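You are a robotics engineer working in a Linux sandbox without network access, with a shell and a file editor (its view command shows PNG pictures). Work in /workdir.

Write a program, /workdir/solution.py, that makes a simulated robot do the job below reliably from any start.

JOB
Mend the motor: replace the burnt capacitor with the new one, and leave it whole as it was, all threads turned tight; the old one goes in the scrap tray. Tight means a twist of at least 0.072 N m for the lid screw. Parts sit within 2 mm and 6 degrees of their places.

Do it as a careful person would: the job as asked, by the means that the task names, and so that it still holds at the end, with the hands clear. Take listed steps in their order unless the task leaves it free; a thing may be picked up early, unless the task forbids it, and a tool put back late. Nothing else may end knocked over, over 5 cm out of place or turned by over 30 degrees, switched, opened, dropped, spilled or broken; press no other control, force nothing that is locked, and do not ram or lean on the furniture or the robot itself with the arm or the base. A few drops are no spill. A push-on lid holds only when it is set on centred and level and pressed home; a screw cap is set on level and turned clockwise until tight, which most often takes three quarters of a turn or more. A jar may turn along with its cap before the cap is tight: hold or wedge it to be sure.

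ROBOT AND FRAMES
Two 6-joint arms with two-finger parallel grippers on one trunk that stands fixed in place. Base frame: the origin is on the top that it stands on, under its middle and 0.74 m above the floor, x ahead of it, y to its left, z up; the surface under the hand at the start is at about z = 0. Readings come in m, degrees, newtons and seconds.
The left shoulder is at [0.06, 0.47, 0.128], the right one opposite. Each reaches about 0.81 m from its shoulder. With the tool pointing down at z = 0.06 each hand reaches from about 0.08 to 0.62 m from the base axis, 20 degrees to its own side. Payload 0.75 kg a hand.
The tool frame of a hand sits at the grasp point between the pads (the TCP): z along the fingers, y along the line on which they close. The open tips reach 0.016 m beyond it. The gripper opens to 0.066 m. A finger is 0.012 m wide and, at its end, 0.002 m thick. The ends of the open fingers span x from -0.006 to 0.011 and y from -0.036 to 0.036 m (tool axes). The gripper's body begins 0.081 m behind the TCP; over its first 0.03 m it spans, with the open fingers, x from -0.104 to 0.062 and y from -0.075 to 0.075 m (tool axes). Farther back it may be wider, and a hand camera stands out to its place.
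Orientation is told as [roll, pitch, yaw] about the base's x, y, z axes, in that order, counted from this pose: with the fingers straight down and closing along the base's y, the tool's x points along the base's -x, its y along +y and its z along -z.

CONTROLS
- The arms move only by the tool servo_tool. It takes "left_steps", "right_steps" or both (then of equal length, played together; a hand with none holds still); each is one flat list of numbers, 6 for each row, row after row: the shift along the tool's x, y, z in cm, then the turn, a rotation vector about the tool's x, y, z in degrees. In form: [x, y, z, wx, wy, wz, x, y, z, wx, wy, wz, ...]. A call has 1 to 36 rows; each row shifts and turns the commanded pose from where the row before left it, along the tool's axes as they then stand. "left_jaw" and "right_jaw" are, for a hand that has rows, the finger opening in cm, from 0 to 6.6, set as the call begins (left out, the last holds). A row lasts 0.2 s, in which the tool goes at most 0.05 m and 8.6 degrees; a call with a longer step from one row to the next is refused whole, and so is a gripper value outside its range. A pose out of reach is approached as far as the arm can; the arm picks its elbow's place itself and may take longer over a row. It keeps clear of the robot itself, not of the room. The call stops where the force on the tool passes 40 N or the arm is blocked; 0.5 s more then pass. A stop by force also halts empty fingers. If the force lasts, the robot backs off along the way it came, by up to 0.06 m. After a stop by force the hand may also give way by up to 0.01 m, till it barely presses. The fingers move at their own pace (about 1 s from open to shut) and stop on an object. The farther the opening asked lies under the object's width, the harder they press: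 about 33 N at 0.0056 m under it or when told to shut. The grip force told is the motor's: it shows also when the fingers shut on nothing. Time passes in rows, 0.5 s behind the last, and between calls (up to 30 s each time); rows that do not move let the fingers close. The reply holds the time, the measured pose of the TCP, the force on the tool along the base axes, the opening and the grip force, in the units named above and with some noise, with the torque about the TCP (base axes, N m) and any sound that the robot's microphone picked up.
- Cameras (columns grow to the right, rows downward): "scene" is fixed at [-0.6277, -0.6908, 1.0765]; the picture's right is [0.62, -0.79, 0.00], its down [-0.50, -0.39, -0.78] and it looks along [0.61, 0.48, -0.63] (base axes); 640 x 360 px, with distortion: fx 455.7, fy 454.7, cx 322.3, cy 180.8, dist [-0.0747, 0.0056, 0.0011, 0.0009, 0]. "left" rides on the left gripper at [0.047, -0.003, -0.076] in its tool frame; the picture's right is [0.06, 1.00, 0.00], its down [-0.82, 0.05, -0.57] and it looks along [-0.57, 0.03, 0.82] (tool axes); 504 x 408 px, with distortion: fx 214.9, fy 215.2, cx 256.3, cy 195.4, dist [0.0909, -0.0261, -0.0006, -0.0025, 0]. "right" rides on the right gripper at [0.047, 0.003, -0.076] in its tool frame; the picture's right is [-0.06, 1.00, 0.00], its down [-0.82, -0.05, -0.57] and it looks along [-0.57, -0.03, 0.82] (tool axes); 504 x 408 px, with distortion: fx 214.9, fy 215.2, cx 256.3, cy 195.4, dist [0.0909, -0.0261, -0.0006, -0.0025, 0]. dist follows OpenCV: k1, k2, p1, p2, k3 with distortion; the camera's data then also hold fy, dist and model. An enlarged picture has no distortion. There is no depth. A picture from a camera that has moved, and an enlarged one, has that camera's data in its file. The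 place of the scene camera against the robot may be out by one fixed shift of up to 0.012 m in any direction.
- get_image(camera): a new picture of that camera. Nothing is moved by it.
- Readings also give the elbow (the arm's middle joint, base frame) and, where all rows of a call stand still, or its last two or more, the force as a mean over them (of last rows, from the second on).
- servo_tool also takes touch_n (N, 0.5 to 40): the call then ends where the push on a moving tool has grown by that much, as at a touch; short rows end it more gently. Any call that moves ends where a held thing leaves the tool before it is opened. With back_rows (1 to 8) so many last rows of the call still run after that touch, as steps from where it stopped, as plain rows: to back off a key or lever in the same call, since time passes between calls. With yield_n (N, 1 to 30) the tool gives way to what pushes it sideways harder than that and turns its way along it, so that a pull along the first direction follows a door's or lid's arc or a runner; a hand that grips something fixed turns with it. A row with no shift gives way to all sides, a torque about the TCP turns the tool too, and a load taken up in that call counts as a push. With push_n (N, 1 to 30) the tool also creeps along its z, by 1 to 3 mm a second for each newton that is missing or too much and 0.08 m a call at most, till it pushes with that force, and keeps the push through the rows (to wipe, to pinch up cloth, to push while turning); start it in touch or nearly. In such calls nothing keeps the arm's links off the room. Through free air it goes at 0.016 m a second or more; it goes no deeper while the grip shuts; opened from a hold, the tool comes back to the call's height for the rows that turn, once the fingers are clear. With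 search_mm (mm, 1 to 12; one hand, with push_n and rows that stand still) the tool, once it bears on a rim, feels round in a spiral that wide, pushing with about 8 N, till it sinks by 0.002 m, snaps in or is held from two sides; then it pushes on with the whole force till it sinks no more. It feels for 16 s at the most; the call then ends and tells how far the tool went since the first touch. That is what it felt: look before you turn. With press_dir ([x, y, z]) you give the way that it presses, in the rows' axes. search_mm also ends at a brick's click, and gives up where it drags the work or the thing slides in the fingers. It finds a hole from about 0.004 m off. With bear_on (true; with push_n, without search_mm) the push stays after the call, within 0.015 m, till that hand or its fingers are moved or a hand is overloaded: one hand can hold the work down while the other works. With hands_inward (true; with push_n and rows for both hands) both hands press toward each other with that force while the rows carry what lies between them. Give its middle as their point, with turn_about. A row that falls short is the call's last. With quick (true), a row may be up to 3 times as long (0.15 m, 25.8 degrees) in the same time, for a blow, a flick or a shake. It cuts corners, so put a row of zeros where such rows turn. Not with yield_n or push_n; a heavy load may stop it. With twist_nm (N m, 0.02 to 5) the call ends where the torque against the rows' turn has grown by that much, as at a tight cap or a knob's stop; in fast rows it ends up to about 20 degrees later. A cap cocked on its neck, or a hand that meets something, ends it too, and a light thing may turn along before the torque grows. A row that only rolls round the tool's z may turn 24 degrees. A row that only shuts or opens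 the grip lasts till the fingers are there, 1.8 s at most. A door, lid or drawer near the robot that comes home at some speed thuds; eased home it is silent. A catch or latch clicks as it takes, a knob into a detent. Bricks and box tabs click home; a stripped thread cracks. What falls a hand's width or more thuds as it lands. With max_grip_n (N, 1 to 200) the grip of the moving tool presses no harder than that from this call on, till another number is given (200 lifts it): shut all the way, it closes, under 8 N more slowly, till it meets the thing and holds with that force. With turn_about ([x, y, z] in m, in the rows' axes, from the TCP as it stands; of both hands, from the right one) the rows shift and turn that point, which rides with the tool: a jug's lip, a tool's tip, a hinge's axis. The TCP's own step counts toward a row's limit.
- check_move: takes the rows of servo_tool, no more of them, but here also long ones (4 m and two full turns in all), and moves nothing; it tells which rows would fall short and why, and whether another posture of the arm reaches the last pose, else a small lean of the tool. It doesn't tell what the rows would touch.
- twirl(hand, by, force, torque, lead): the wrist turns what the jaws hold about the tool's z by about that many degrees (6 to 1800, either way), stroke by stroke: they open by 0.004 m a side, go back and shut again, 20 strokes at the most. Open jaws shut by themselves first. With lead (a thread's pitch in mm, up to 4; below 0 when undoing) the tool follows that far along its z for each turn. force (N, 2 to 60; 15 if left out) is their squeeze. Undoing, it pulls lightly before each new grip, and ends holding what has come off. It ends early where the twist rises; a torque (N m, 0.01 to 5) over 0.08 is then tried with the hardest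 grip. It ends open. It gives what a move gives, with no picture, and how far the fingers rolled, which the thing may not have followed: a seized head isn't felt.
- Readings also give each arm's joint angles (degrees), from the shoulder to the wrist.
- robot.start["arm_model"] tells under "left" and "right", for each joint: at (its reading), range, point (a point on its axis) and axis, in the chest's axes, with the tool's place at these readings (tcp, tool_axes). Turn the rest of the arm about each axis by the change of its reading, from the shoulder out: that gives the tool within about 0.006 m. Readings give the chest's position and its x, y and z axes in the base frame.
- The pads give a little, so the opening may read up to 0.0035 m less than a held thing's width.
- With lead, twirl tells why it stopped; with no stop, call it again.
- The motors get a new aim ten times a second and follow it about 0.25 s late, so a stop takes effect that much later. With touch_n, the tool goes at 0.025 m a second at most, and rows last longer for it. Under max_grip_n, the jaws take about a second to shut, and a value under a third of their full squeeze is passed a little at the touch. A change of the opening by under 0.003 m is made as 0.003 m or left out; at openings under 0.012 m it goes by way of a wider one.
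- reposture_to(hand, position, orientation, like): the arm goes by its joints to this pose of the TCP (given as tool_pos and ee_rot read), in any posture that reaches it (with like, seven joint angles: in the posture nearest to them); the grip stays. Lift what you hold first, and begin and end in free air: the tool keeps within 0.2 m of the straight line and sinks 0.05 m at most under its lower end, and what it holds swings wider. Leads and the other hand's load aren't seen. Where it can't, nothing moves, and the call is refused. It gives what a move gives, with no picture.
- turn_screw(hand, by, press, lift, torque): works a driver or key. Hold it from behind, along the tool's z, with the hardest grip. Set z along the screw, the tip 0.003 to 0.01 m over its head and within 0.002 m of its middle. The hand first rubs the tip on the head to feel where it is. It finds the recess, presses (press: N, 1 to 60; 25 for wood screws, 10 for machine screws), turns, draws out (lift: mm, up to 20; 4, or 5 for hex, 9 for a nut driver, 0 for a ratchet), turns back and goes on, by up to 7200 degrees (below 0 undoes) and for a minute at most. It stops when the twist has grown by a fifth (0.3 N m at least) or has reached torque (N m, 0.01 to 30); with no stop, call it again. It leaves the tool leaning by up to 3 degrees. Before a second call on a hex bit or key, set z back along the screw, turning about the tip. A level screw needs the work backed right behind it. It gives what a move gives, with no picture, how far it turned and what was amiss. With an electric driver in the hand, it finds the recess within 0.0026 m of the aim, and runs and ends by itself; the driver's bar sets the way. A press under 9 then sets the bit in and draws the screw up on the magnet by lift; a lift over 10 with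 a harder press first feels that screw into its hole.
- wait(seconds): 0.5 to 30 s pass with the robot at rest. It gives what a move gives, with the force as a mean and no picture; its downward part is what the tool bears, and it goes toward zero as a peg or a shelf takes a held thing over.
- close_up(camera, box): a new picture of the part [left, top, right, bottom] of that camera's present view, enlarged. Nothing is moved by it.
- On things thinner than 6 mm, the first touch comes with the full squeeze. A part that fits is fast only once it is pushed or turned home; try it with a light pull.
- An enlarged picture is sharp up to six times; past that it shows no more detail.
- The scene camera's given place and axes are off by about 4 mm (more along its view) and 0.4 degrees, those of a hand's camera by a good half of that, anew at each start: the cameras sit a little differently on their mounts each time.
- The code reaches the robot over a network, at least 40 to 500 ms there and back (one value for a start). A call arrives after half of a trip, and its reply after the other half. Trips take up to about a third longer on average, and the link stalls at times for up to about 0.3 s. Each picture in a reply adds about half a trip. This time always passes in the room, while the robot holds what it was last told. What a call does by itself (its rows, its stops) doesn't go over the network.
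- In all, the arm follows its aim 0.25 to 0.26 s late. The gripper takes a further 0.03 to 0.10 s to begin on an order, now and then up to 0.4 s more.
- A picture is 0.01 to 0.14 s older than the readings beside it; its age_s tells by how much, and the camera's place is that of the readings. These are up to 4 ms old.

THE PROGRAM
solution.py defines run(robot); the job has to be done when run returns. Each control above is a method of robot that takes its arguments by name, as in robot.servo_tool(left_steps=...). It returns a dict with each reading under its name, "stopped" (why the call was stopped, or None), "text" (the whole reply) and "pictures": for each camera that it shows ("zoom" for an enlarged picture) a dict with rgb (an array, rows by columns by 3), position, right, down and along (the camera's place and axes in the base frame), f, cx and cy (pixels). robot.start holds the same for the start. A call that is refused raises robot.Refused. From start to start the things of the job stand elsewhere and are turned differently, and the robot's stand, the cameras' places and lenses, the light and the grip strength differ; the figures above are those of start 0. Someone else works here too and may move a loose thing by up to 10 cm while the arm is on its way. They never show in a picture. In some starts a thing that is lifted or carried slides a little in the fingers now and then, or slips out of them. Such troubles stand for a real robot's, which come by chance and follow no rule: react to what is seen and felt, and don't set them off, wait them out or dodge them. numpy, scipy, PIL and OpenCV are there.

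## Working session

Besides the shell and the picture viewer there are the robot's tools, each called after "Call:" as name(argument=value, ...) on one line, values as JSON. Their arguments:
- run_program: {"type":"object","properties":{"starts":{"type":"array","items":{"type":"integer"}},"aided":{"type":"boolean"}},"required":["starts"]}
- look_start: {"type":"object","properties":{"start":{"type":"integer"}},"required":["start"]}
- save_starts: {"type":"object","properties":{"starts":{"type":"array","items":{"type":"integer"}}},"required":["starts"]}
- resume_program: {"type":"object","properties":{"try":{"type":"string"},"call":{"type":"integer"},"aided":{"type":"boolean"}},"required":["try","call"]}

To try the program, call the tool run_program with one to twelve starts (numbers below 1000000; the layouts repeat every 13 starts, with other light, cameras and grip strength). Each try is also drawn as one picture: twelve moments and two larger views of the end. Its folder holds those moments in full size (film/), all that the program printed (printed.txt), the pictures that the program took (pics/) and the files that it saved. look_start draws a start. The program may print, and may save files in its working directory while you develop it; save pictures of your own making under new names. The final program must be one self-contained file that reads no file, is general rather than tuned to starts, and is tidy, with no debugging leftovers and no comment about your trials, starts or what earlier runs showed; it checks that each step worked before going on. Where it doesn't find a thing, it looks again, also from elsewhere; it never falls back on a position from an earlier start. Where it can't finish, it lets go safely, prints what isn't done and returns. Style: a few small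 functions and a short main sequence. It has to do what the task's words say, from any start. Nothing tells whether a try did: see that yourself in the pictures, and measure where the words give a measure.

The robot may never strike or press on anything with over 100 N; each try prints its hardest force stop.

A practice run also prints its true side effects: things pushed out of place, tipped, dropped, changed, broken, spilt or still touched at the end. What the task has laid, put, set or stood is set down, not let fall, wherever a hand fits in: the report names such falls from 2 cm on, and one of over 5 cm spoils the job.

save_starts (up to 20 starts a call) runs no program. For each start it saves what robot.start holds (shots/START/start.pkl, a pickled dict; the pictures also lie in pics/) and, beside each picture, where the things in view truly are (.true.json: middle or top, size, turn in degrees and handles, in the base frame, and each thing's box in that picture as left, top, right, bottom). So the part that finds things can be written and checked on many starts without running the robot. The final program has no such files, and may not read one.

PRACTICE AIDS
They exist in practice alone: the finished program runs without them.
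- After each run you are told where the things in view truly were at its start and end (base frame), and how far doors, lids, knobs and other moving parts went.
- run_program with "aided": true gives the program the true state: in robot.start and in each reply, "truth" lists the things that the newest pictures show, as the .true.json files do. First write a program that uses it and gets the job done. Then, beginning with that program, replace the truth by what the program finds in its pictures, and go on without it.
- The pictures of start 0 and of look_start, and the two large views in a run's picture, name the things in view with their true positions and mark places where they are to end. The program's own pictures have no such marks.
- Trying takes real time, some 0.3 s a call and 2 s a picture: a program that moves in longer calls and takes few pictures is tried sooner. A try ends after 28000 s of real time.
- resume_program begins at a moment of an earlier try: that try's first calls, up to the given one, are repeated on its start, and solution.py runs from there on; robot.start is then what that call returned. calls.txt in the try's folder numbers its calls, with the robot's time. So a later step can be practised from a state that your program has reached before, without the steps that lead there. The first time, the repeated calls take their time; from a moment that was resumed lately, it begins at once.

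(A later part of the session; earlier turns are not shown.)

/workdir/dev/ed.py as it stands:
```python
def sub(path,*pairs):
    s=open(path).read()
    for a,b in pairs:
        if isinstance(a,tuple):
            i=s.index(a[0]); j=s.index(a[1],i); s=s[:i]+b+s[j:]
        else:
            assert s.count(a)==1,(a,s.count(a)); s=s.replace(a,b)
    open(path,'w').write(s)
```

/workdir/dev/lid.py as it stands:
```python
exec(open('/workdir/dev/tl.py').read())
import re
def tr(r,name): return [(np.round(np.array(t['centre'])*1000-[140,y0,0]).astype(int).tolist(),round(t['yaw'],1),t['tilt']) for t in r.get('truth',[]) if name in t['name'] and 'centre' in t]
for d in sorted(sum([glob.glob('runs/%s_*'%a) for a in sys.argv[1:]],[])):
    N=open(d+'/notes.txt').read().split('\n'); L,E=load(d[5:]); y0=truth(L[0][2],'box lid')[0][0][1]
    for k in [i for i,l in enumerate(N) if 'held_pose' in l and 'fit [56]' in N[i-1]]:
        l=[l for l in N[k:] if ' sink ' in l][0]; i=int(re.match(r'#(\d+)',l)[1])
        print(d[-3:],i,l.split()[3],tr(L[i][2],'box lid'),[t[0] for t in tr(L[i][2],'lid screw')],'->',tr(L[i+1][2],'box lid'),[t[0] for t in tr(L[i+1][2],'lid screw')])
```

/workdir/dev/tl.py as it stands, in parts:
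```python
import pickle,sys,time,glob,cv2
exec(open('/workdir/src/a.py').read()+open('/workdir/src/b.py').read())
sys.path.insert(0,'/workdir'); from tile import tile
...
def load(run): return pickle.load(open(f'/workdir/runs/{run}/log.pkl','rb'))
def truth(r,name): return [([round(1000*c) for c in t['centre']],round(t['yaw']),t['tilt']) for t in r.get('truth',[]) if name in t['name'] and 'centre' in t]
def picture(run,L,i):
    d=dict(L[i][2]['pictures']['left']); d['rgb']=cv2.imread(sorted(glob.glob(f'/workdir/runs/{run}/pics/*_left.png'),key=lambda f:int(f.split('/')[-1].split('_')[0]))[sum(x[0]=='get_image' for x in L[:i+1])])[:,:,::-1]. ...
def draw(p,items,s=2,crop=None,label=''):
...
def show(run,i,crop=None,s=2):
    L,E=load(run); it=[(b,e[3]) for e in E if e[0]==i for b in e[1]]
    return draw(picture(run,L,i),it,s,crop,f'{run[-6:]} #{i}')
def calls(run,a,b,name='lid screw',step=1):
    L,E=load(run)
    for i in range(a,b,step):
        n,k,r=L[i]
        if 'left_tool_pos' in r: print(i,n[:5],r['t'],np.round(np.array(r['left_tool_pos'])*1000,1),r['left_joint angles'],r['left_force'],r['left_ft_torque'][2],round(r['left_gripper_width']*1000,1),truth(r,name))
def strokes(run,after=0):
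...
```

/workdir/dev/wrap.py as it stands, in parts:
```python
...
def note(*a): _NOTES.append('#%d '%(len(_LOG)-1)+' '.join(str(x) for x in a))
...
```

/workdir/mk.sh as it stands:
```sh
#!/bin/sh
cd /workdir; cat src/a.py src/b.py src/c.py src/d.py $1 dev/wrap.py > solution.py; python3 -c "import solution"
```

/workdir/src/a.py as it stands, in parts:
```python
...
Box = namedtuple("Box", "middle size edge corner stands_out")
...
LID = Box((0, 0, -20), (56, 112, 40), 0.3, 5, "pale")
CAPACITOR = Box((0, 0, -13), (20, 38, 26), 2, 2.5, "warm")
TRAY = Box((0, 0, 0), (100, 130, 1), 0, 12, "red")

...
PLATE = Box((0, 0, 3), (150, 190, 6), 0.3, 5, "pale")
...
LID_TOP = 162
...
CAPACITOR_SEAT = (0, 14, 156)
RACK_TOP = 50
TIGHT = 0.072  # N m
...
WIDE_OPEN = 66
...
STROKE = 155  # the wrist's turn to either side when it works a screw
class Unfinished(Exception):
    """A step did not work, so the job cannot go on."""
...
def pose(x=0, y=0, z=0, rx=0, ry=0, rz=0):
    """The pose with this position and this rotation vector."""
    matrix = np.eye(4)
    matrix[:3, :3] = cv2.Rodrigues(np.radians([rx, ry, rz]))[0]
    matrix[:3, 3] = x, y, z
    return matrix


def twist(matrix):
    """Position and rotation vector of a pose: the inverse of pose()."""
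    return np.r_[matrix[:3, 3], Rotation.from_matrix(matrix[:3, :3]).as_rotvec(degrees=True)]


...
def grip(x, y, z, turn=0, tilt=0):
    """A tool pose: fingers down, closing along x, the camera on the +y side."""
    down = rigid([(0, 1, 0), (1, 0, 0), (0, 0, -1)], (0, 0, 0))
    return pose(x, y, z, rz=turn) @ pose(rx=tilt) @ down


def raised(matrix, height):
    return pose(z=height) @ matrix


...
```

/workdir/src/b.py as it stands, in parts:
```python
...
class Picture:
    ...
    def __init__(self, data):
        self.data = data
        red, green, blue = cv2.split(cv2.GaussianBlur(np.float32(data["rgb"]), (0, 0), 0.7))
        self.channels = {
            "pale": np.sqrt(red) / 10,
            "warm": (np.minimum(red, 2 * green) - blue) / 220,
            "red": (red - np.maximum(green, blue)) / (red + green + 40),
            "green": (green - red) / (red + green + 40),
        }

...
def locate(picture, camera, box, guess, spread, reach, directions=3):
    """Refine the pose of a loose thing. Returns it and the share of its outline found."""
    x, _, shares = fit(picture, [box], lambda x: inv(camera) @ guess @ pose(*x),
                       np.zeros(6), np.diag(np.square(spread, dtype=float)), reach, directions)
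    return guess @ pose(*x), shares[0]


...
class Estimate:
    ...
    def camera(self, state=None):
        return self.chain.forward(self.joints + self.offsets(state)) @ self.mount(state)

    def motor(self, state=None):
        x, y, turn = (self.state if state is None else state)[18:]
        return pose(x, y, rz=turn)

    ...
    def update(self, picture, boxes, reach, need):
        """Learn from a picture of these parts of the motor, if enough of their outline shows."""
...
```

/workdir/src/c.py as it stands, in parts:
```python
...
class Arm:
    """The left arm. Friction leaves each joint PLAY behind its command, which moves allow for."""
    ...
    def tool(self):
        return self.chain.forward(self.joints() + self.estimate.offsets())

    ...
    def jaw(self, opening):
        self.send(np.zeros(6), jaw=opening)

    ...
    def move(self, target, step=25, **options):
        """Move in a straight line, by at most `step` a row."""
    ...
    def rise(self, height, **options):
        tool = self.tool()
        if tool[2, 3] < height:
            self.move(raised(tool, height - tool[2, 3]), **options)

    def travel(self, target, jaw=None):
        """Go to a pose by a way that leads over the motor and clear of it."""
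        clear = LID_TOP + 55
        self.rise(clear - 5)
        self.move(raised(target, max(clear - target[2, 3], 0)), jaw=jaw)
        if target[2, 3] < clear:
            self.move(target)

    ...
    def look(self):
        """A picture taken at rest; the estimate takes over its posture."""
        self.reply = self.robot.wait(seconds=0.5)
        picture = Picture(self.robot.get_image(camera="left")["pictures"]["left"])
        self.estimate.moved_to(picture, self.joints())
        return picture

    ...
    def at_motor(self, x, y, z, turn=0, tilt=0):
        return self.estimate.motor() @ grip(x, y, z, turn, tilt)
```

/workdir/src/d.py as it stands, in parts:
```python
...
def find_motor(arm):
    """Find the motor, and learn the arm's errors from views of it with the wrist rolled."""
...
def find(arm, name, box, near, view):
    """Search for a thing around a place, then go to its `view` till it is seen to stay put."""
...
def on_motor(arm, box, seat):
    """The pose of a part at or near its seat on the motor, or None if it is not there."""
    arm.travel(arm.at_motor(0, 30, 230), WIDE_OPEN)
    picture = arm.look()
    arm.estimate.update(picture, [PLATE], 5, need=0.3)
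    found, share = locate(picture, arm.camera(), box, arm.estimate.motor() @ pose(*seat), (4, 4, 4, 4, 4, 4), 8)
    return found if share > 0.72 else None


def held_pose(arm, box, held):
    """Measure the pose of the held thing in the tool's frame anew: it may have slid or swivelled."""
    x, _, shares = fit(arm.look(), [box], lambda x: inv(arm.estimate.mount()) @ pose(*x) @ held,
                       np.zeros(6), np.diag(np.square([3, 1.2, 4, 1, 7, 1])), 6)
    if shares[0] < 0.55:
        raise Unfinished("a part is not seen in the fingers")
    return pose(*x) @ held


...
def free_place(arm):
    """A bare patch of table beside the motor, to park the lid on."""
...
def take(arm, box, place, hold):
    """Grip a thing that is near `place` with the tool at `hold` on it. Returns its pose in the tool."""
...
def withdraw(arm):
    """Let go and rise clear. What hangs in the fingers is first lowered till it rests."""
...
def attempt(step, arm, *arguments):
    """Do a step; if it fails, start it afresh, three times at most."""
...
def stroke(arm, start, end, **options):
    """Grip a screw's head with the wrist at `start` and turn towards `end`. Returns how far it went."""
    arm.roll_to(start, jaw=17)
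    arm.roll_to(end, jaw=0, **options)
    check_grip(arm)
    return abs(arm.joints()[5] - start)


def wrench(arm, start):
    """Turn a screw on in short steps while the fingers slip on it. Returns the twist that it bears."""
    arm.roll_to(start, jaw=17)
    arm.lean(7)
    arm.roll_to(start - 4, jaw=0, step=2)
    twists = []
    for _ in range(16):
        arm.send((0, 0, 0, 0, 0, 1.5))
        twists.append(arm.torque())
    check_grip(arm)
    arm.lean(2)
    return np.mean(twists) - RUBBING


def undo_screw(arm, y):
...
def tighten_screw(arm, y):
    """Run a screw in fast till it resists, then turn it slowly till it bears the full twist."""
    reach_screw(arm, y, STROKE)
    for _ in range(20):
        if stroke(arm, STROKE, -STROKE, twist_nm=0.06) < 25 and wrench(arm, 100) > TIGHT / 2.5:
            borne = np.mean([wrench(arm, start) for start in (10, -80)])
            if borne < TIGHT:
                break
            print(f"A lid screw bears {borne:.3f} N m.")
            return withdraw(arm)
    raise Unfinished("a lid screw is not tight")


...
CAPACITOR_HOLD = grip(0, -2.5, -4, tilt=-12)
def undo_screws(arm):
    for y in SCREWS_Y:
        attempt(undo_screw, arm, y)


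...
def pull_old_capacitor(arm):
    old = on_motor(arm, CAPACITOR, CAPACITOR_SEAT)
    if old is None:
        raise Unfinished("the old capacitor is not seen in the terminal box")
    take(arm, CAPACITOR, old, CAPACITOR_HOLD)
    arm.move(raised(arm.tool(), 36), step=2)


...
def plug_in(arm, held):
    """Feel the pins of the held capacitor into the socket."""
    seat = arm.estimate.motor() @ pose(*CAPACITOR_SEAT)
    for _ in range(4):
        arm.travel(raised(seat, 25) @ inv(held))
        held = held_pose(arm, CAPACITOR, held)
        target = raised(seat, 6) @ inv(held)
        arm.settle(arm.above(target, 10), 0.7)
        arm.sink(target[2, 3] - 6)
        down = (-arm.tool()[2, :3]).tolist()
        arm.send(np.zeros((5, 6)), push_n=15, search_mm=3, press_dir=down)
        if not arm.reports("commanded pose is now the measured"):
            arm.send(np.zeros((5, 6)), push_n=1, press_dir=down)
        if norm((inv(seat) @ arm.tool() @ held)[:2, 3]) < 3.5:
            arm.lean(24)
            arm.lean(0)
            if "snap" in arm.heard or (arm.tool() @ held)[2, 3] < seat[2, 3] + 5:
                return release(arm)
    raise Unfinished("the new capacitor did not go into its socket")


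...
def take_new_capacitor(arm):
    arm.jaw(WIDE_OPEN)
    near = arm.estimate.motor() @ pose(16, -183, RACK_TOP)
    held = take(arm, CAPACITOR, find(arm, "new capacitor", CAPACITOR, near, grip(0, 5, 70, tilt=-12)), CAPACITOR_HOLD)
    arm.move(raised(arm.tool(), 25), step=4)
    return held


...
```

```bash
cd /workdir && python3 - <<'EOF'
exec(open('dev/ed.py').read())
sub('src/d.py',(('    for _ in range(20):\n        if stroke','    raise Unfinished("a lid screw is not tight")'),'''    twists = []
    for start in (100, 10, -80) * 8:
        if twists or stroke(arm, STROKE, -STROKE, twist_nm=0.06) < 25:
            borne = wrench(arm, start)
            twists = twists[-2:] + [borne] if borne > TIGHT / 2 else []
        if len(twists) == 3 and np.mean(twists) >= TIGHT:
            print(f"A lid screw bears {np.mean(twists):.3f} N m.")
            return withdraw(arm)
'''))
EOF
cat > dev/e.py <<'EOF'

def tr(arm,name):
    y0=round(arm.estimate.state[19]/50)*50
    return [(*np.round(np.array(t['centre'])*1000-[140,y0,0]).astype(int).tolist(),int(t['yaw']+90),t['tilt']) for t in arm.reply.get('truth',[]) if name in t['name'] and 'centre' in t]
def dev_run(robot):
    arm=Arm(robot); find_motor(arm)
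    try:
        for h in (14,20,20,30,30):
            held=take(arm,CAPACITOR,find(arm,'new',CAPACITOR,arm.estimate.motor()@pose(16,-183,RACK_TOP),grip(0,5,70,tilt=-12)),CAPACITOR_HOLD)
            arm.move(raised(arm.tool(),h),step=4); a=tr(arm,'new cap'); arm.jaw(23); arm.rise(150); arm.jaw(66); arm.look(); note('RES new',h,a,'->',tr(arm,'new cap'))
    except Unfinished as e: note('RES',e); withdraw(arm)
    undo_screws(arm); attempt(park_lid,arm,free_place(arm))
    try:
        for h in (14,20,20,30,30):
            take(arm,CAPACITOR,on_motor(arm,CAPACITOR,CAPACITOR_SEAT),CAPACITOR_HOLD)
            arm.move(raised(arm.tool(),h),step=4); a=tr(arm,'burnt'); arm.jaw(23); arm.rise(230); arm.jaw(66); arm.look(); note('RES old',h,a,'->',tr(arm,'burnt'))
    except (Unfinished,TypeError) as e: note('RES',e); withdraw(arm)
EOF
./mk.sh dev/e.py
```

```text
(no output)
```

Call:
run_program(starts=[402,403,405,409], aided=true)

```text
start 402: the program ran to its end; ended at 347 s after 256 calls; force stops 0; side effects: cr burnt was dropped, not set down; picture: runs/048_start402/film.png
truly, at the start (base frame, m): terminal box lid middle [0.14, 0.1, 0.142], turned -90.0 degrees; new capacitor middle [0.156, -0.083, 0.034], turned -90.0 degrees; scrap top [0.069, 0.292, 0.004], turned -97.0 degrees; leaflet middle [0.363, 0.442, 0.133], turned -91.0 degrees; scrap tray middle [0.069, 0.292, 0.015], turned -97.0 degrees
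truly, at the end (base frame, m): terminal box lid middle [0.287, 0.012, 0.02], turned -90.0 degrees; new capacitor middle [0.265, -0.127, 0.01], turned -26.0 degrees; lid screw middle [0.287, 0.057, 0.027], turned -52.0 degrees; burnt capacitor middle [0.533, 0.139, 0.017], turned -22.0 degrees; scrap top [0.069, 0.292, 0.004], turned -97.0 degrees; returned motor middle [0.14, 0.093, 0.072], turned -90.0 degrees; scrap tray middle [0.069, 0.292, 0.015], turned -97.0 degrees; stubby screwdriver middle [0.033, -0.117, 0.017], turned 49.0 degrees; leaflet middle [0.363, 0.442, 0.133], turned -91.0 degrees
EXC ValueError('matmul: Input operand 0 does not have enough dimensions (has 0, gufunc core with signature (n?,k),(k,m?)->(n?,m?) requires 1)')

start 403: the program ran to its end; ended at 272 s after 164 calls; force stops 0; side effects: none; picture: runs/048_start403/film.png
truly, at the start (base frame, m): terminal box lid middle [0.14, 0.05, 0.142], turned -90.0 degrees; new capacitor middle [0.156, -0.133, 0.034], turned -90.0 degrees; scrap top [0.147, 0.255, 0.004], turned -58.0 degrees; leaflet middle [0.39, 0.266, 0.133], turned -102.0 degrees; scrap tray middle [0.147, 0.255, 0.015], turned -58.0 degrees; returned motor middle [0.14, 0.042, 0.072], turned -90.0 degrees
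truly, at the end (base frame, m): terminal box lid middle [0.282, -0.037, 0.02], turned -90.0 degrees; new capacitor middle [0.195, -0.108, 0.017], turned -108.0 degrees; burnt capacitor middle [0.14, 0.064, 0.14], turned -90.0 degrees; scrap top [0.147, 0.255, 0.004], turned -58.0 degrees; returned motor middle [0.14, 0.042, 0.072], turned -90.0 degrees; scrap tray middle [0.147, 0.255, 0.015], turned -58.0 degrees; stubby screwdriver middle [0.062, -0.128, 0.017], turned 71.0 degrees; leaflet middle [0.39, 0.266, 0.133], turned -102.0 degrees
EXC ValueError('matmul: Input operand 0 does not have enough dimensions (has 0, gufunc core with signature (n?,k),(k,m?)->(n?,m?) requires 1)')

start 405: the program ran to its end; ended at 431 s after 312 calls; force stops 0; side effects: cr burnt was dropped, not set down; picture: runs/048_start405/film.png
truly, at the start (base frame, m): terminal box lid middle [0.14, 0.1, 0.142], turned -90.0 degrees; new capacitor middle [0.156, -0.083, 0.034], turned -90.0 degrees; leaflet middle [0.378, 0.391, 0.133], turned -103.0 degrees; scrap tray middle [0.09, 0.293, 0.015], turned -81.0 degrees
truly, at the end (base frame, m): terminal box lid middle [0.288, 0.011, 0.02], turned -89.0 degrees; lid screw middle [0.286, 0.056, 0.027], turned -43.0 degrees; burnt capacitor middle [0.234, -0.029, 0.017], turned -59.0 degrees; scrap top [0.09, 0.293, 0.004], turned -81.0 degrees; returned motor middle [0.14, 0.093, 0.072], turned -90.0 degrees; scrap tray middle [0.09, 0.293, 0.015], turned -81.0 degrees; stubby screwdriver middle [0.011, -0.123, 0.017], turned 67.0 degrees; leaflet middle [0.378, 0.391, 0.133], turned -103.0 degrees
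EXC ValueError('matmul: Input operand 0 does not have enough dimensions (has 0, gufunc core with signature (n?,k),(k,m?)->(n?,m?) requires 1)')

start 409: the program ran to its end; ended at 372 s after 282 calls; force stops 0; side effects: cr burnt on the floor; picture: runs/048_start409/film.png
truly, at the start (base frame, m): terminal box lid middle [0.14, 0.1, 0.142], turned -90.0 degrees; new capacitor middle [0.156, -0.083, 0.034], turned -90.0 degrees; scrap top [0.194, 0.303, 0.004], turned -80.0 degrees; leaflet middle [0.417, 0.333, 0.133], turned -94.0 degrees; scrap tray middle [0.194, 0.303, 0.015], turned -80.0 degrees; returned motor middle [0.14, 0.092, 0.072], turned -90.0 degrees
truly, at the end (base frame, m): terminal box lid middle [0.284, 0.011, 0.02], turned -90.0 degrees; new capacitor middle [0.197, -0.08, 0.017], turned -92.0 degrees; lid screw middle [0.283, 0.056, 0.027], turned -44.0 degrees; scrap top [0.194, 0.303, 0.004], turned -80.0 degrees; returned motor middle [0.14, 0.093, 0.072], turned -90.0 degrees; scrap tray middle [0.194, 0.303, 0.015], turned -80.0 degrees; leaflet middle [0.417, 0.333, 0.133], turned -94.0 degrees; stubby screwdriver middle [0.031, -0.157, 0.017], turned 110.0 degrees
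EXC ValueError('matmul: Input operand 0 does not have enough dimensions (has 0, gufunc core with signature (n?,k),(k,m?)->(n?,m?) requires 1)')
```

```bash
cd /workdir && grep RES runs/048*/notes.txt | sed 's/runs.048_start//; s/.notes.txt:/ /; s/RES//' | cut -c1-120
```

```text
402 #53  new 14 [(16, -182, 42, 0, 1)] -> [(16, -183, 34, 0, 0)]
402 #80  new 20 [(16, -184, 55, 0, 0)] -> [(92, -159, 10, 68, 90)]
402 #105  a part is not where it was seen
402 #228  old 14 [(-1, 14, 155, 0, 1)] -> [(0, 13, 147, 0, 1)]
402 #253  old 20 [(-1, 14, 170, 0, 2)] -> [(393, 39, 17, 68, 180)]
403 #47  new 14 [(15, -181, 42, 0, 1)] -> [(55, -158, 17, -18, 180)]
403 #71  the new was not found
405 #51  new 14 [(15, -182, 46, 0, 0)] -> [(16, -183, 34, 0, 0)]
405 #78  new 20 [(15, -182, 47, 0, 1)] -> [(16, -183, 34, 1, 0)]
405 #107  new 20 [(17, -182, 47, 0, 2)] -> [(18, -170, 42, 3, 37)]
405 #134  new 30 [(19, -169, 65, 7, 36)] -> [(-5, -132, 12, 226, 95)]
405 #163  the new was not found
405 #282  old 14 [(0, 15, 151, 0, 1)] -> [(0, 15, 147, 0, 1)]
405 #309  old 20 [(0, 15, 166, 0, 4)] -> [(94, -129, 17, 31, 180)]
409 #48  new 14 [(16, -183, 44, 0, 0)] -> [(16, -183, 34, 0, 0)]
409 #75  new 20 [(15, -183, 50, 0, 1)] -> [(16, -183, 34, 0, 0)]
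409 #106  new 20 [(16, -182, 48, 0, 1)] -> [(57, -180, 17, -2, 180)]
409 #134  the new was not found
409 #253  old 14 [(0, 14, 153, 0, 1)] -> [(0, 15, 147, 0, 0)]
409 #279  old 20 [(-1, 15, 165, 0, 0)] -> [(-173, -73, -730, -67, 90)]
```

```bash
cd /workdir && grep -h "fit \[20\]" runs/048_start403/notes.txt | tail -2; for f in runs/046*/notes.txt; do grep -B1 "on_motor" $f | grep "fit \[20\]" | awk '{printf "%s ", $4}'; done; echo; python3 - <<'EOF'
exec(open('/workdir/dev/tl.py').read())
run='048_start403'; L,E=load(run); i=E[-1][0]
a=show(run,i,(150,20,360,260),3); p=picture(run,L,i)
w=cv2.resize(np.uint8(np.clip(p.channels['warm'][20:260,150:360]*400+80,0,255)),None,fx=3,fy=3); 
cv2.imwrite('v.png',np.hstack([a,cv2.cvtColor(w,cv2.COLOR_GRAY2BGR)]))
EOF
```

```text
#29   fit [20] [1.] moved [-0.   0.4 -1.1  0.  -0.   0. ]
#164   fit [20] [0.67] moved [-0.4  0.4 -0.8 -0.3  0.9 -0.5]
[0.83] [0.9] [0.92] [0.73] [0.87] [0.79] [0.81] [0.9] [0.94] [0.86] [0.82] [0.77] 
```

View /workdir/v.png

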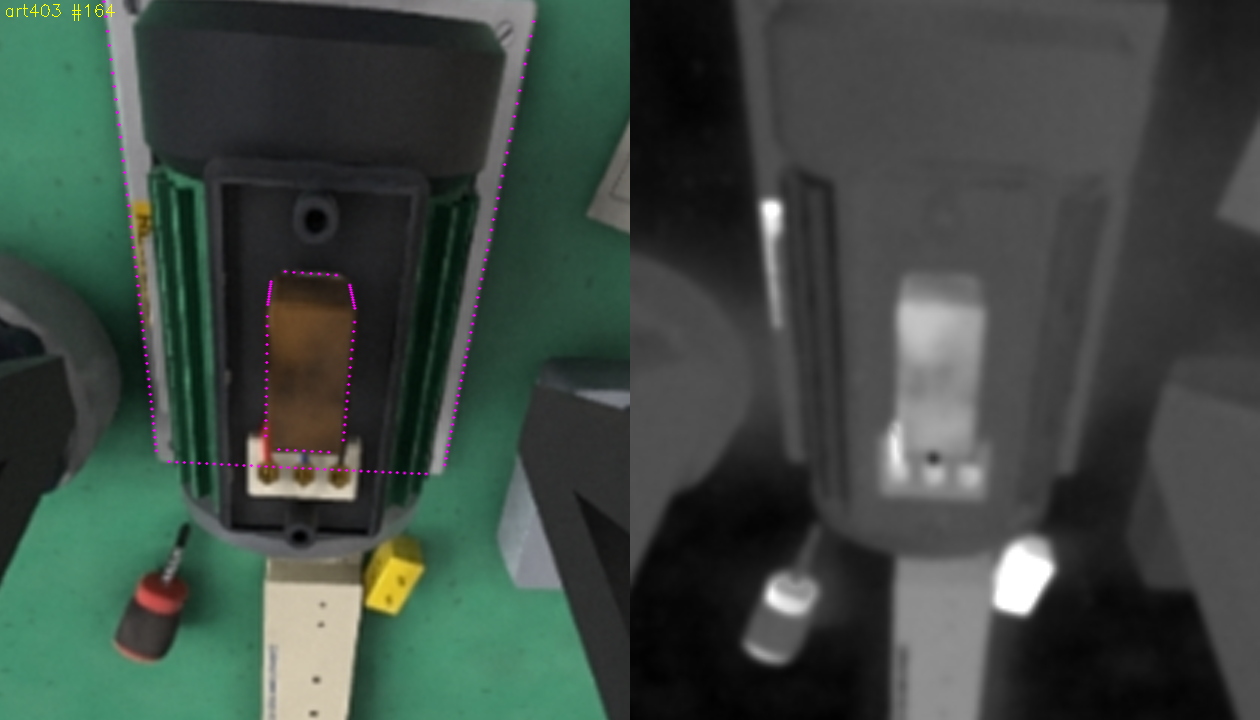

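```bash
cd /workdir && python3 - <<'EOF'
exec(open('dev/ed.py').read())
sub('src/a.py',('''CAPACITOR = Box((0, 0, -13), (20, 38, 26), 2, 2.5, "warm")
''','''NEW_CAPACITOR = Box((0, 0, -13), (20, 38, 26), 2, 2.5, "yellow")
OLD_CAPACITOR = NEW_CAPACITOR._replace(stands_out="brown")
'''))
sub('src/b.py',('''            "warm": (np.minimum(red, 2 * green) - blue) / 220,
''','''            "yellow": (np.minimum(red, 2 * green) - blue) / 220,
            "brown": (np.minimum(red, 2 * green) - blue) / (red + blue + 40),
'''))
sub('src/d.py',
(('    arm.travel(arm.at_motor(0, 30, 230), WIDE_OPEN)','def held_pose'),'''    for view in ((0, 30, 230), (0, 10, 220)):
        arm.travel(arm.at_motor(*view), WIDE_OPEN)
        picture = arm.look()
        arm.estimate.update(picture, [PLATE], 5, need=0.3)
        found, share = locate(picture, arm.camera(), box, arm.estimate.motor() @ pose(*seat), [4] * 6, 8)
        if share > 0.72:
            return found
    return None


'''),
("on_motor(arm, CAPACITOR,","on_motor(arm, OLD_CAPACITOR,"),("take(arm, CAPACITOR, old,","take(arm, OLD_CAPACITOR, old,"),
("held_pose(arm, CAPACITOR,","held_pose(arm, NEW_CAPACITOR,"),
('''    held = take(arm, CAPACITOR, find(arm, "new capacitor", CAPACITOR, near, grip(0, 5, 70, tilt=-12)), CAPACITOR_HOLD)
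''','''    new = find(arm, "new capacitor", NEW_CAPACITOR, near, grip(0, 5, 70, tilt=-12))
    held = take(arm, NEW_CAPACITOR, new, CAPACITOR_HOLD)
'''))
EOF
./mk.sh; cat > dev/abs.py <<'EOF'
exec(open('/workdir/dev/tl.py').read())
for d in sorted(glob.glob('runs/046_*')+glob.glob('runs/048_start403')):
    L,E=load(d[5:]); o=[]
    for e in E:
        bs=[Box(*b) for b in e[1]]
        if bs[0]!=PLATE: continue
        p=picture(d[5:],L,e[0]); cam=inv(e[3])
        l,s=locate(p,cam,LID,pose(z=LID_TOP),[4]*6,8)
        c,s2=locate(p,cam,OLD_CAPACITOR,pose(*CAPACITOR_SEAT),[4]*6,8)
        o.append('L%d'%(100*s)+(' C%d%s'%(100*s2,twist(inv(pose(*CAPACITOR_SEAT))@c).round(1)) if s<0.75 else ''))
    print(d[-3:],' | '.join(o).replace('  ',' '))
EOF
python3 dev/abs.py
```

```text
400 L93 | L50 C87[-0.2 2.2 2.5 0.6 0.8 0.6] | L50 C95[ 1.3 0.1 -0. -0.4 0.3 -0.5] | L90
401 L91 | L55 C87[-0.3 0.9 1.1 -2.2 -0.  0.6] | L48 C95[ 1.8 -0.1 -0.6 -0.5 0.9 0.3] | L92 | L91 | L90
402 L92 | L58 C90[-0.2 1.  1.2 -1.9 -0.3 0.9] | L50 C98[ 1.2 -0.1 -0.4 -0.  1. -0.1] | L92
403 L92 | L50 C92[-0.3 1.  0.7 -2.5 0.1 1.1] | L53 C98[ 1.  0.5 -0.3 -1.1 0.2 0.3] | L91
404 L91 | L52 C88[-0.3 1.  1.1 -2. -0.6 0.8] | L38 C65[-1.3 2.6 4. -0.2 -1.5 -0.9] | L88
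405 L90 | L48 C87[ 0.  0.5 0.4 -1.7 0.1 0.2] | L48 C87[ 1.7 0.3 -0.1 -0.7 1.1 0.2] | L91
406 L90 | L58 C89[ 0.1 0.6 0.5 -1.9 0.7 1.2] | L48 C100[1.3 0.8 0.6 1.8 0.3 0.1] | L91
407 L92 | L51 C93[-0.1 1.  1.4 -2.4 0.3 0.7] | L51 C98[ 1.4 1.  1.4 1.8 0.6 -0.3] | L91
408 L93 | L56 C96[ 0.  1.  1.4 -2.2 0.6 0.8] | L53 C92[1. 0.4 0.5 1.1 0.3 0.2] | L92
409 L93 | L55 C93[-0.1 1.3 1.4 -2.2 0.1 0.7] | L56 C100[ 1.1 0.1 -0.3 -0.4 0.1 0.1] | L92
410 L93 | L55 C82[-0.1 0.8 0.5 -2.1 -0.  1.2] | L55 C95[0.9 1. 1.3 2. 0.2 0.4] | L75 | L76 | L91
411 L92 | L50 C88[-0.3 1.9 1.5 -0.4 -0.3 0.6] | L53 C93[1.6 1. 0.5 1.8 1.6 0.3] | L91
403 L86 | L55 C95[-0.3 1.1 1.1 -2.2 0.6 0.2]
```

```bash
cd /workdir && sed -i 's/if share > 0.72:/if share > 0.67:/' src/d.py && ./mk.sh
```

```text
(no output)
```

Call:
run_program(starts=[500,501,502,503,504,505,506,507,508,509,510,511], aided=true)

```text
start 500: the program ran to its end; ended at 643 s after 436 calls; force stops 0; side effects: none; picture: runs/049_start500/film.png
truly, at the start (base frame, m): terminal box lid middle [0.14, 0.1, 0.142], turned -90.0 degrees; new capacitor middle [0.156, -0.083, 0.034], turned -90.0 degrees; scrap top [0.194, 0.303, 0.004], turned -80.0 degrees; leaflet middle [0.417, 0.333, 0.133], turned -94.0 degrees; scrap tray middle [0.194, 0.303, 0.015], turned -80.0 degrees; returned motor middle [0.14, 0.092, 0.072], turned -90.0 degrees
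truly, at the end (base frame, m): terminal box lid middle [0.14, 0.101, 0.142], turned -90.0 degrees; lid screw middle [0.14, 0.054, 0.149], turned -60.0 degrees; burnt capacitor middle [0.22, 0.308, 0.014], turned -83.0 degrees; scrap top [0.194, 0.303, 0.004], turned -80.0 degrees; returned motor middle [0.14, 0.092, 0.072], turned -90.0 degrees; stubby screwdriver middle [0.031, -0.157, 0.017], turned 110.0 degrees; scrap tray middle [0.194, 0.303, 0.015], turned -80.0 degrees; leaflet middle [0.417, 0.333, 0.133], turned -94.0 degrees
A lid screw bears 0.087 N m.
A lid screw bears 0.083 N m.

start 501: the program ran to its end; ended at 632 s after 426 calls; force stops 0; side effects: none; picture: runs/049_start501/film.png
truly, at the start (base frame, m): terminal box lid middle [0.14, 0.1, 0.142], turned -90.0 degrees; new capacitor middle [0.156, -0.083, 0.034], turned -90.0 degrees; scrap top [0.209, 0.351, 0.004], turned -100.0 degrees; leaflet middle [0.436, 0.286, 0.133], turned -82.0 degrees; scrap tray middle [0.209, 0.351, 0.015], turned -100.0 degrees; returned motor middle [0.14, 0.092, 0.072], turned -90.0 degrees
truly, at the end (base frame, m): terminal box lid middle [0.14, 0.101, 0.142], turned -90.0 degrees; lid screw middle [0.14, 0.054, 0.149], turned -44.0 degrees; returned motor middle [0.14, 0.092, 0.072], turned -90.0 degrees; stubby screwdriver middle [0.05, -0.101, 0.017], turned 84.0 degrees; scrap tray middle [0.209, 0.351, 0.015], turned -100.0 degrees; leaflet middle [0.436, 0.286, 0.133], turned -82.0 degrees
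A lid screw bears 0.088 N m.
A lid screw bears 0.078 N m.

start 502: the program ran to its end; ended at 822 s after 437 calls; force stops 0; side effects: none; picture: runs/049_start502/film.png
truly, at the start (base frame, m): terminal box lid middle [0.14, 0.1, 0.142], turned -90.0 degrees; new capacitor middle [0.156, -0.083, 0.034], turned -90.0 degrees; scrap top [0.176, 0.309, 0.004], turned -87.0 degrees; leaflet middle [0.364, 0.444, 0.133], turned -94.0 degrees; scrap tray middle [0.176, 0.309, 0.015], turned -87.0 degrees; returned motor middle [0.14, 0.092, 0.072], turned -90.0 degrees
truly, at the end (base frame, m): terminal box lid middle [0.14, 0.101, 0.142], turned -90.0 degrees; lid screw middle [0.14, 0.054, 0.149], turned -75.0 degrees; burnt capacitor middle [0.201, 0.317, 0.014], turned -86.0 degrees; scrap top [0.176, 0.309, 0.004], turned -87.0 degrees; returned motor middle [0.14, 0.092, 0.072], turned -90.0 degrees; stubby screwdriver middle [-0.021, -0.127, 0.017], turned 93.0 degrees; scrap tray middle [0.176, 0.309, 0.015], turned -87.0 degrees
A lid screw bears 0.092 N m.
A lid screw bears 0.078 N m.

start 503: the program ran to its end; ended at 465 s after 334 calls; force stops 4, the hardest at 40 N; side effects: none; picture: runs/049_start503/film.png
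truly, at the start (base frame, m): terminal box lid middle [0.14, 0.1, 0.142], turned -90.0 degrees; new capacitor middle [0.156, -0.083, 0.034], turned -90.0 degrees; scrap top [0.261, 0.341, 0.004], turned -82.0 degrees; leaflet middle [0.461, 0.28, 0.133], turned -84.0 degrees; scrap tray middle [0.261, 0.341, 0.015], turned -82.0 degrees; returned motor middle [0.14, 0.092, 0.072], turned -90.0 degrees
truly, at the end (base frame, m): terminal box lid middle [0.14, 0.1, 0.176], turned 90.0 degrees; lid screw middle [0.252, -0.07, 0.017], turned 88.0 degrees; lid screw middle [0.247, 0.022, 0.017], turned 63.0 degrees; burnt capacitor middle [0.237, 0.35, 0.014], turned -89.0 degrees; returned motor middle [0.14, 0.092, 0.072], turned -90.0 degrees; leaflet middle [0.461, 0.28, 0.133], turned -84.0 degrees; scrap tray middle [0.261, 0.341, 0.015], turned -82.0 degrees
park_lid: a part slipped out of the fingers; trying again
refit_lid: the lid does not sit on its box; trying again
refit_lid: the lid does not sit on its box; trying again
Not done: the lid was not found

start 504: the program ran to its end; ended at 646 s after 419 calls; force stops 0; side effects: none; picture: runs/049_start504/film.png
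truly, at the start (base frame, m): terminal box lid middle [0.14, 0.05, 0.142], turned -90.0 degrees; new capacitor middle [0.156, -0.133, 0.034], turned -90.0 degrees; scrap top [0.141, 0.243, 0.004], turned -90.0 degrees; leaflet middle [0.355, 0.374, 0.133], turned -87.0 degrees; returned motor middle [0.14, 0.042, 0.072], turned -90.0 degrees; scrap tray middle [0.141, 0.243, 0.015], turned -90.0 degrees
truly, at the end (base frame, m): terminal box lid middle [0.14, 0.05, 0.142], turned -90.0 degrees; lid screw middle [0.14, 0.004, 0.149], turned -63.0 degrees; burnt capacitor middle [0.114, 0.254, 0.014], turned -94.0 degrees; scrap top [0.141, 0.243, 0.004], turned -90.0 degrees; returned motor middle [0.14, 0.042, 0.072], turned -90.0 degrees; stubby screwdriver middle [0.025, -0.15, 0.017], turned 100.0 degrees; scrap tray middle [0.141, 0.243, 0.015], turned -90.0 degrees
A lid screw bears 0.076 N m.
A lid screw bears 0.079 N m.

start 505: the program ran to its end; ended at 536 s after 391 calls; force stops 1, the hardest at 40 N; side effects: none; picture: runs/049_start505/film.png
truly, at the start (base frame, m): terminal box lid middle [0.14, 0.1, 0.142], turned -90.0 degrees; new capacitor middle [0.156, -0.083, 0.034], turned -90.0 degrees; scrap top [0.252, 0.365, 0.004], turned -83.0 degrees; leaflet middle [0.471, 0.328, 0.133], turned -88.0 degrees; scrap tray middle [0.252, 0.365, 0.015], turned -83.0 degrees
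truly, at the end (base frame, m): terminal box lid middle [0.14, 0.1, 0.142], turned -90.0 degrees; lid screw middle [0.134, 0.151, 0.172], turned -90.0 degrees; lid screw middle [0.14, 0.054, 0.152], turned -97.0 degrees; burnt capacitor middle [0.277, 0.372, 0.014], turned -84.0 degrees; scrap top [0.252, 0.365, 0.004], turned -83.0 degrees; returned motor middle [0.14, 0.092, 0.072], turned -90.0 degrees; scrap tray middle [0.252, 0.365, 0.015], turned -83.0 degrees; stubby screwdriver middle [0.043, -0.111, 0.017], turned 110.0 degrees; leaflet middle [0.471, 0.328, 0.133], turned -88.0 degrees
tighten_screw: the fingers missed a screw; trying again
tighten_screw: the fingers missed a screw; trying again
Not done: the fingers missed a screw

start 506: the program ran to its end; ended at 761 s after 493 calls; force stops 1, the hardest at 40 N; side effects: none; picture: runs/049_start506/film.png
truly, at the start (base frame, m): terminal box lid middle [0.14, 0.1, 0.142], turned -90.0 degrees; new capacitor middle [0.156, -0.083, 0.034], turned -90.0 degrees; scrap top [0.069, 0.292, 0.004], turned -97.0 degrees; leaflet middle [0.363, 0.442, 0.133], turned -91.0 degrees; scrap tray middle [0.069, 0.292, 0.015], turned -97.0 degrees
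truly, at the end (base frame, m): terminal box lid middle [0.14, 0.101, 0.142], turned -90.0 degrees; lid screw middle [0.14, 0.054, 0.149], turned -3.0 degrees; burnt capacitor middle [0.049, 0.305, 0.014], turned -90.0 degrees; scrap top [0.069, 0.292, 0.004], turned -97.0 degrees; returned motor middle [0.14, 0.092, 0.072], turned -90.0 degrees; stubby screwdriver middle [0.033, -0.117, 0.017], turned 49.0 degrees; scrap tray middle [0.069, 0.292, 0.015], turned -97.0 degrees
A lid screw bears 0.077 N m.
A lid screw bears 0.079 N m.

start 507: the program ran to its end; ended at 772 s after 432 calls; force stops 0; side effects: none; picture: runs/049_start507/film.png
truly, at the start (base frame, m): terminal box lid middle [0.14, 0.05, 0.142], turned -90.0 degrees; new capacitor middle [0.156, -0.133, 0.034], turned -90.0 degrees; leaflet middle [0.39, 0.266, 0.133], turned -102.0 degrees; scrap tray middle [0.147, 0.255, 0.015], turned -58.0 degrees; returned motor middle [0.14, 0.042, 0.072], turned -90.0 degrees
truly, at the end (base frame, m): terminal box lid middle [0.14, 0.05, 0.142], turned -90.0 degrees; lid screw middle [0.14, 0.004, 0.149], turned -67.0 degrees; burnt capacitor middle [0.17, 0.259, 0.014], turned -83.0 degrees; returned motor middle [0.14, 0.042, 0.072], turned -90.0 degrees; stubby screwdriver middle [0.062, -0.128, 0.017], turned 71.0 degrees; scrap tray middle [0.147, 0.255, 0.015], turned -58.0 degrees; leaflet middle [0.39, 0.266, 0.133], turned -102.0 degrees
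A lid screw bears 0.078 N m.
A lid screw bears 0.083 N m.

start 508: the program ran to its end; ended at 633 s after 440 calls; force stops 0; side effects: none; picture: runs/049_start508/film.png
truly, at the start (base frame, m): terminal box lid middle [0.14, 0.1, 0.142], turned -90.0 degrees; new capacitor middle [0.156, -0.083, 0.034], turned -90.0 degrees; scrap top [0.2, 0.377, 0.004], turned -113.0 degrees; leaflet middle [0.405, 0.369, 0.133], turned -90.0 degrees; scrap tray middle [0.2, 0.377, 0.015], turned -113.0 degrees
truly, at the end (base frame, m): terminal box lid middle [0.14, 0.101, 0.142], turned -90.0 degrees; lid screw middle [0.14, 0.054, 0.149], turned -31.0 degrees; burnt capacitor middle [0.228, 0.383, 0.014], turned -93.0 degrees; returned motor middle [0.14, 0.092, 0.072], turned -90.0 degrees; stubby screwdriver middle [0.064, -0.149, 0.017], turned 89.0 degrees; scrap tray middle [0.2, 0.377, 0.015], turned -113.0 degrees; leaflet middle [0.405, 0.369, 0.133], turned -90.0 degrees
A lid screw bears 0.089 N m.
A lid screw bears 0.075 N m.

start 509: the program ran to its end; ended at 717 s after 471 calls; force stops 0; side effects: none; picture: runs/049_start509/film.png
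truly, at the start (base frame, m): terminal box lid middle [0.14, 0.1, 0.142], turned -90.0 degrees; new capacitor middle [0.156, -0.083, 0.034], turned -90.0 degrees; scrap top [0.09, 0.293, 0.004], turned -81.0 degrees; leaflet middle [0.378, 0.391, 0.133], turned -103.0 degrees; scrap tray middle [0.09, 0.293, 0.015], turned -81.0 degrees; returned motor middle [0.14, 0.092, 0.072], turned -90.0 degrees
truly, at the end (base frame, m): terminal box lid middle [0.14, 0.1, 0.142], turned -90.0 degrees; lid screw middle [0.14, 0.054, 0.149], turned 41.0 degrees; burnt capacitor middle [0.115, 0.304, 0.014], turned -86.0 degrees; scrap top [0.09, 0.293, 0.004], turned -81.0 degrees; returned motor middle [0.14, 0.092, 0.072], turned -90.0 degrees; stubby screwdriver middle [0.011, -0.123, 0.017], turned 67.0 degrees; scrap tray middle [0.09, 0.293, 0.015], turned -81.0 degrees
tighten_screw: a part slipped out of the fingers; trying again
A lid screw bears 0.087 N m.
A lid screw bears 0.077 N m.

start 510: the program ran to its end; ended at 707 s after 439 calls; force stops 0; side effects: none; picture: runs/049_start510/film.png
truly, at the start (base frame, m): terminal box lid middle [0.14, 0.1, 0.142], turned -90.0 degrees; new capacitor middle [0.156, -0.083, 0.034], turned -90.0 degrees; scrap top [0.273, 0.29, 0.004], turned -59.0 degrees; leaflet middle [0.469, 0.287, 0.133], turned -89.0 degrees; scrap tray middle [0.273, 0.29, 0.015], turned -59.0 degrees; returned motor middle [0.14, 0.092, 0.072], turned -90.0 degrees
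truly, at the end (base frame, m): terminal box lid middle [0.14, 0.1, 0.142], turned -90.0 degrees; lid screw middle [0.14, 0.054, 0.149], turned -93.0 degrees; returned motor middle [0.14, 0.092, 0.072], turned -90.0 degrees; scrap tray middle [0.273, 0.29, 0.015], turned -59.0 degrees; leaflet middle [0.469, 0.287, 0.133], turned -89.0 degrees
A lid screw bears 0.083 N m.
A lid screw bears 0.083 N m.

start 511: the program ran to its end; ended at 780 s after 523 calls; force stops 0; side effects: none; picture: runs/049_start511/film.png
truly, at the start (base frame, m): terminal box lid middle [0.14, 0.05, 0.142], turned -90.0 degrees; new capacitor middle [0.156, -0.133, 0.034], turned -90.0 degrees; scrap top [0.12, 0.258, 0.004], turned -49.0 degrees; leaflet middle [0.429, 0.317, 0.133], turned -76.0 degrees; scrap tray middle [0.12, 0.258, 0.015], turned -49.0 degrees; returned motor middle [0.14, 0.042, 0.072], turned -90.0 degrees
truly, at the end (base frame, m): terminal box lid middle [0.14, 0.05, 0.142], turned -90.0 degrees; lid screw middle [0.14, 0.004, 0.149], turned 26.0 degrees; burnt capacitor middle [0.097, 0.269, 0.014], turned -93.0 degrees; scrap top [0.12, 0.258, 0.004], turned -49.0 degrees; returned motor middle [0.14, 0.042, 0.072], turned -90.0 degrees; stubby screwdriver middle [0.058, -0.123, 0.017], turned 85.0 degrees; scrap tray middle [0.12, 0.258, 0.015], turned -49.0 degrees
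refit_lid: the lid does not sit on its box; trying again
A lid screw bears 0.072 N m.
A lid screw bears 0.078 N m.
```

```bash
cd /workdir && cat > dev/seq.py <<'EOF'
exec(open('/workdir/dev/tl.py').read())
run=sys.argv[1]; L,E=load(run); name=sys.argv[4] if len(sys.argv)>4 else None
for i in range(int(sys.argv[2]),int(sys.argv[3])):
    n,k,r=L[i]
    if 'left_tool_pos' in r and n!='get_image':
        tt=truth(r,name) if name else [t[0]+[t[1],t[2]] for t in truth(r,'box lid')]+[t[0]+[t[2]] for t in truth(r,'lid screw')]
        print(i,r['t'],np.round(np.array(r['left_tool_pos'])*1000).astype(int),np.round(r['left_force']).astype(int),round(r['left_gripper_width']*1000,1),*[str(t).replace(' ','') for t in tt],(r['stopped'] or '')[:40])
EOF
sed -n '/free_place/,/pull_old/p' runs/049_start503/notes.txt | cut -c1-190 | head -24; python3 dev/lid.py 049 | grep -v ', 20\]' | cut -c1-150; grep -h "passed its limit" runs/049_start50[56]/notes.txt | cut -c1-150
```

```text
#81 free_place (3) [279.8   8.8  40.    0.    0.   -0.5] 
#84   fit [150] [0.79] moved [ 0.   0.2  0.6 -0.  -0.  -0. ]
#84   fit [56] [0.93] moved [ 0.2 -0.7 -0.4  1.1  0.8 -0.2]
#84 on_motor (3) [135.8  99.7 161.6   1.1   0.8  -0.6] 
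#88   fit [56] [0.84] moved [-0.3  0.1 -1.  -0.4 -0.2  0.1]
#91 settle (3)  t180 [ -1.1  22.9 177.3] [-3.6 -0.7 -0.3] F[-0.6, 0.3, 1.2] w66.0
#99 sink (8) False t187 [ -1.1  20.4 149.5] [ 0.9  0.5 -0.3] F[-0.6, 1.5, -0.3] w66.0
#100 jaw (1)  t189 [ -0.9  20.3 149.7] [ 0.9  0.7 -0.3] F[-0.9, 0.7, 0.4] w55.1
#100 take (16) [-20.7   0.8 -11.2 127.3 126.9   0.2] t189 [ -0.9  20.3 149.7] [ 0.9  0.7 -0.3] F[-0.9, 0.7, 0.4] w55.1
#103    TEXT heard: thud | stopped in row 7 (left hand): the held thing left the tool; the commanded pose is now the measured one
#104 jaw (1)  t197 [145.3 -70.9 213.5] [0.6 0.5 0.1] F[0.7, -2.6, 1.3] w13.9
#109   fit [150] [0.8] moved [-0.2  0.1  0.4 -0.   0.  -0. ]
#109   fit [56] [0.46] moved [ 4.5 -0.4  6.4  1.5  5.7 -0.1]
#112   fit [150] [0.56] moved [ 0.3 -0.2  0.4 -0.  -0.  -0. ]
#112   fit [56] [0.53] moved [-0.4 11.3 -3.6  2.   0.5 -0. ]
#112 on_motor (6)  
#112 park_lid (6)  t204 [ -0.4  10.6 217.9] [0.4 0.  0. ] F[-0.4, 3.2, -2.0] w65.8
#115   fit [150] [0.8] moved [-0.4  0.2  0.3  0.   0.  -0. ]
#115   fit [20] [0.84] moved [-0.2  1.9  1.3  0.4  0.   0.5]
#115 on_motor (3) [135.4 116.6 157.3   0.4   0.    0.1] 
#119   fit [20] [0.82] moved [-0.4 -2.1 -0.3 -0.  -0.  -1.2]
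#122 settle (3)  t214 [ -0.8  14.4 181.4] [-15.8  -1.   -0.6] F[-0.8, 2.7, -1.7] w65.8
#130 sink (8) False t222 [  0.1  11.1 152.9] [-11.3   0.3  -0.5] F[-0.9, 3.6, -1.9] w65.8
#131 jaw (1)  t223 [ -0.3  10.9 153. ] [-11.2   0.3  -0.6] F[-1.1, 0.8, -0.2] w18.9
500 247 False [([0, 1, 149], -90.0, 1)] [[0, 47, 156], [-1, -45, 157]] -> [([0, 0, 142], -90.0, 0)] [[0, 46, 152], [0, -46, 152]]
501 235 False [([0, -1, 148], -90.0, 1)] [[-1, 45, 155], [-1, -47, 154]] -> [([0, 1, 142], -90.0, 0)] [[0, 46, 152], [0, -46, 152]]
502 236 False [([2, -1, 148], -90.0, 0)] [[2, 44, 155], [2, -48, 155]] -> [([0, 1, 144], -90.0, 0)] [[2, 44, 153], [0, -46, 152]]
503 251 True [([0, 2, 176], 90.0, 180)] [[112, -170, 17]] -> [([0, 2, 176], 90.0, 180)] [[112, -170, 17]]
503 294 True [([0, 0, 176], 90.0, 180)] [] -> [([0, 0, 176], 90.0, 180)] []
504 225 False [([0, -1, 150], -90.0, 0)] [[0, 45, 156], [0, -46, 157]] -> [([-1, 1, 142], -90.0, 0)] [[0, 46, 152], [0, -46, 152]]
505 238 False [([0, -1, 148], -90.0, 0)] [[0, 44, 155], [-1, -48, 155]] -> [([0, 0, 143], -90.0, 1)] [[0, 43, 153], [0, -46, 152]]
506 297 False [([1, 0, 150], -89.0, 0)] [[1, 46, 157], [2, -46, 157]] -> [([0, 0, 142], -90.0, 0)] [[0, 46, 152], [0, -46, 152]]
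507 240 False [([1, 0, 149], -90.0, 0)] [[1, 45, 156], [1, -47, 156]] -> [([0, 0, 142], -90.0, 0)] [[0, 46, 152], [0, -46, 152]]
508 236 False [([1, 0, 150], -90.0, 0)] [[1, 46, 157], [1, -46, 157]] -> [([0, 1, 142], -90.0, 0)] [[0, 46, 152], [0, -46, 152]]
509 229 False [([1, 0, 148], -90.0, 0)] [[1, 45, 154], [1, -47, 155]] -> [([0, 0, 142], -90.0, 0)] [[0, 46, 152], [0, -46, 152]]
510 241 False [([1, 0, 150], -90.0, 0)] [[1, 45, 157], [1, -47, 157]] -> [([0, 0, 142], -90.0, 0)] [[0, 46, 152], [0, -46, 152]]
511 259 False [([1, -2, 147], -90.0, 1)] [[2, 43, 154], [2, -48, 153]] -> [([0, -2, 144], -91.0, 2)] [[1, 44, 153], [-1, -48, 153]]
511 297 False [([0, 1, 150], -90.0, 0)] [[-1, 47, 157], [1, -45, 157]] -> [([0, 0, 142], -90.0, 0)] [[0, 46, 152], [0, -46, 152]]
#331    TEXT stopped in row 1 (left hand): the force on the tool passed its limit at 40 N (the readings are from after the stop); the commanded pose i
#249    TEXT heard: snap | stopped in row 3 (left hand): the force on the tool passed its limit at 40 N (the readings are from after the stop); the co
```

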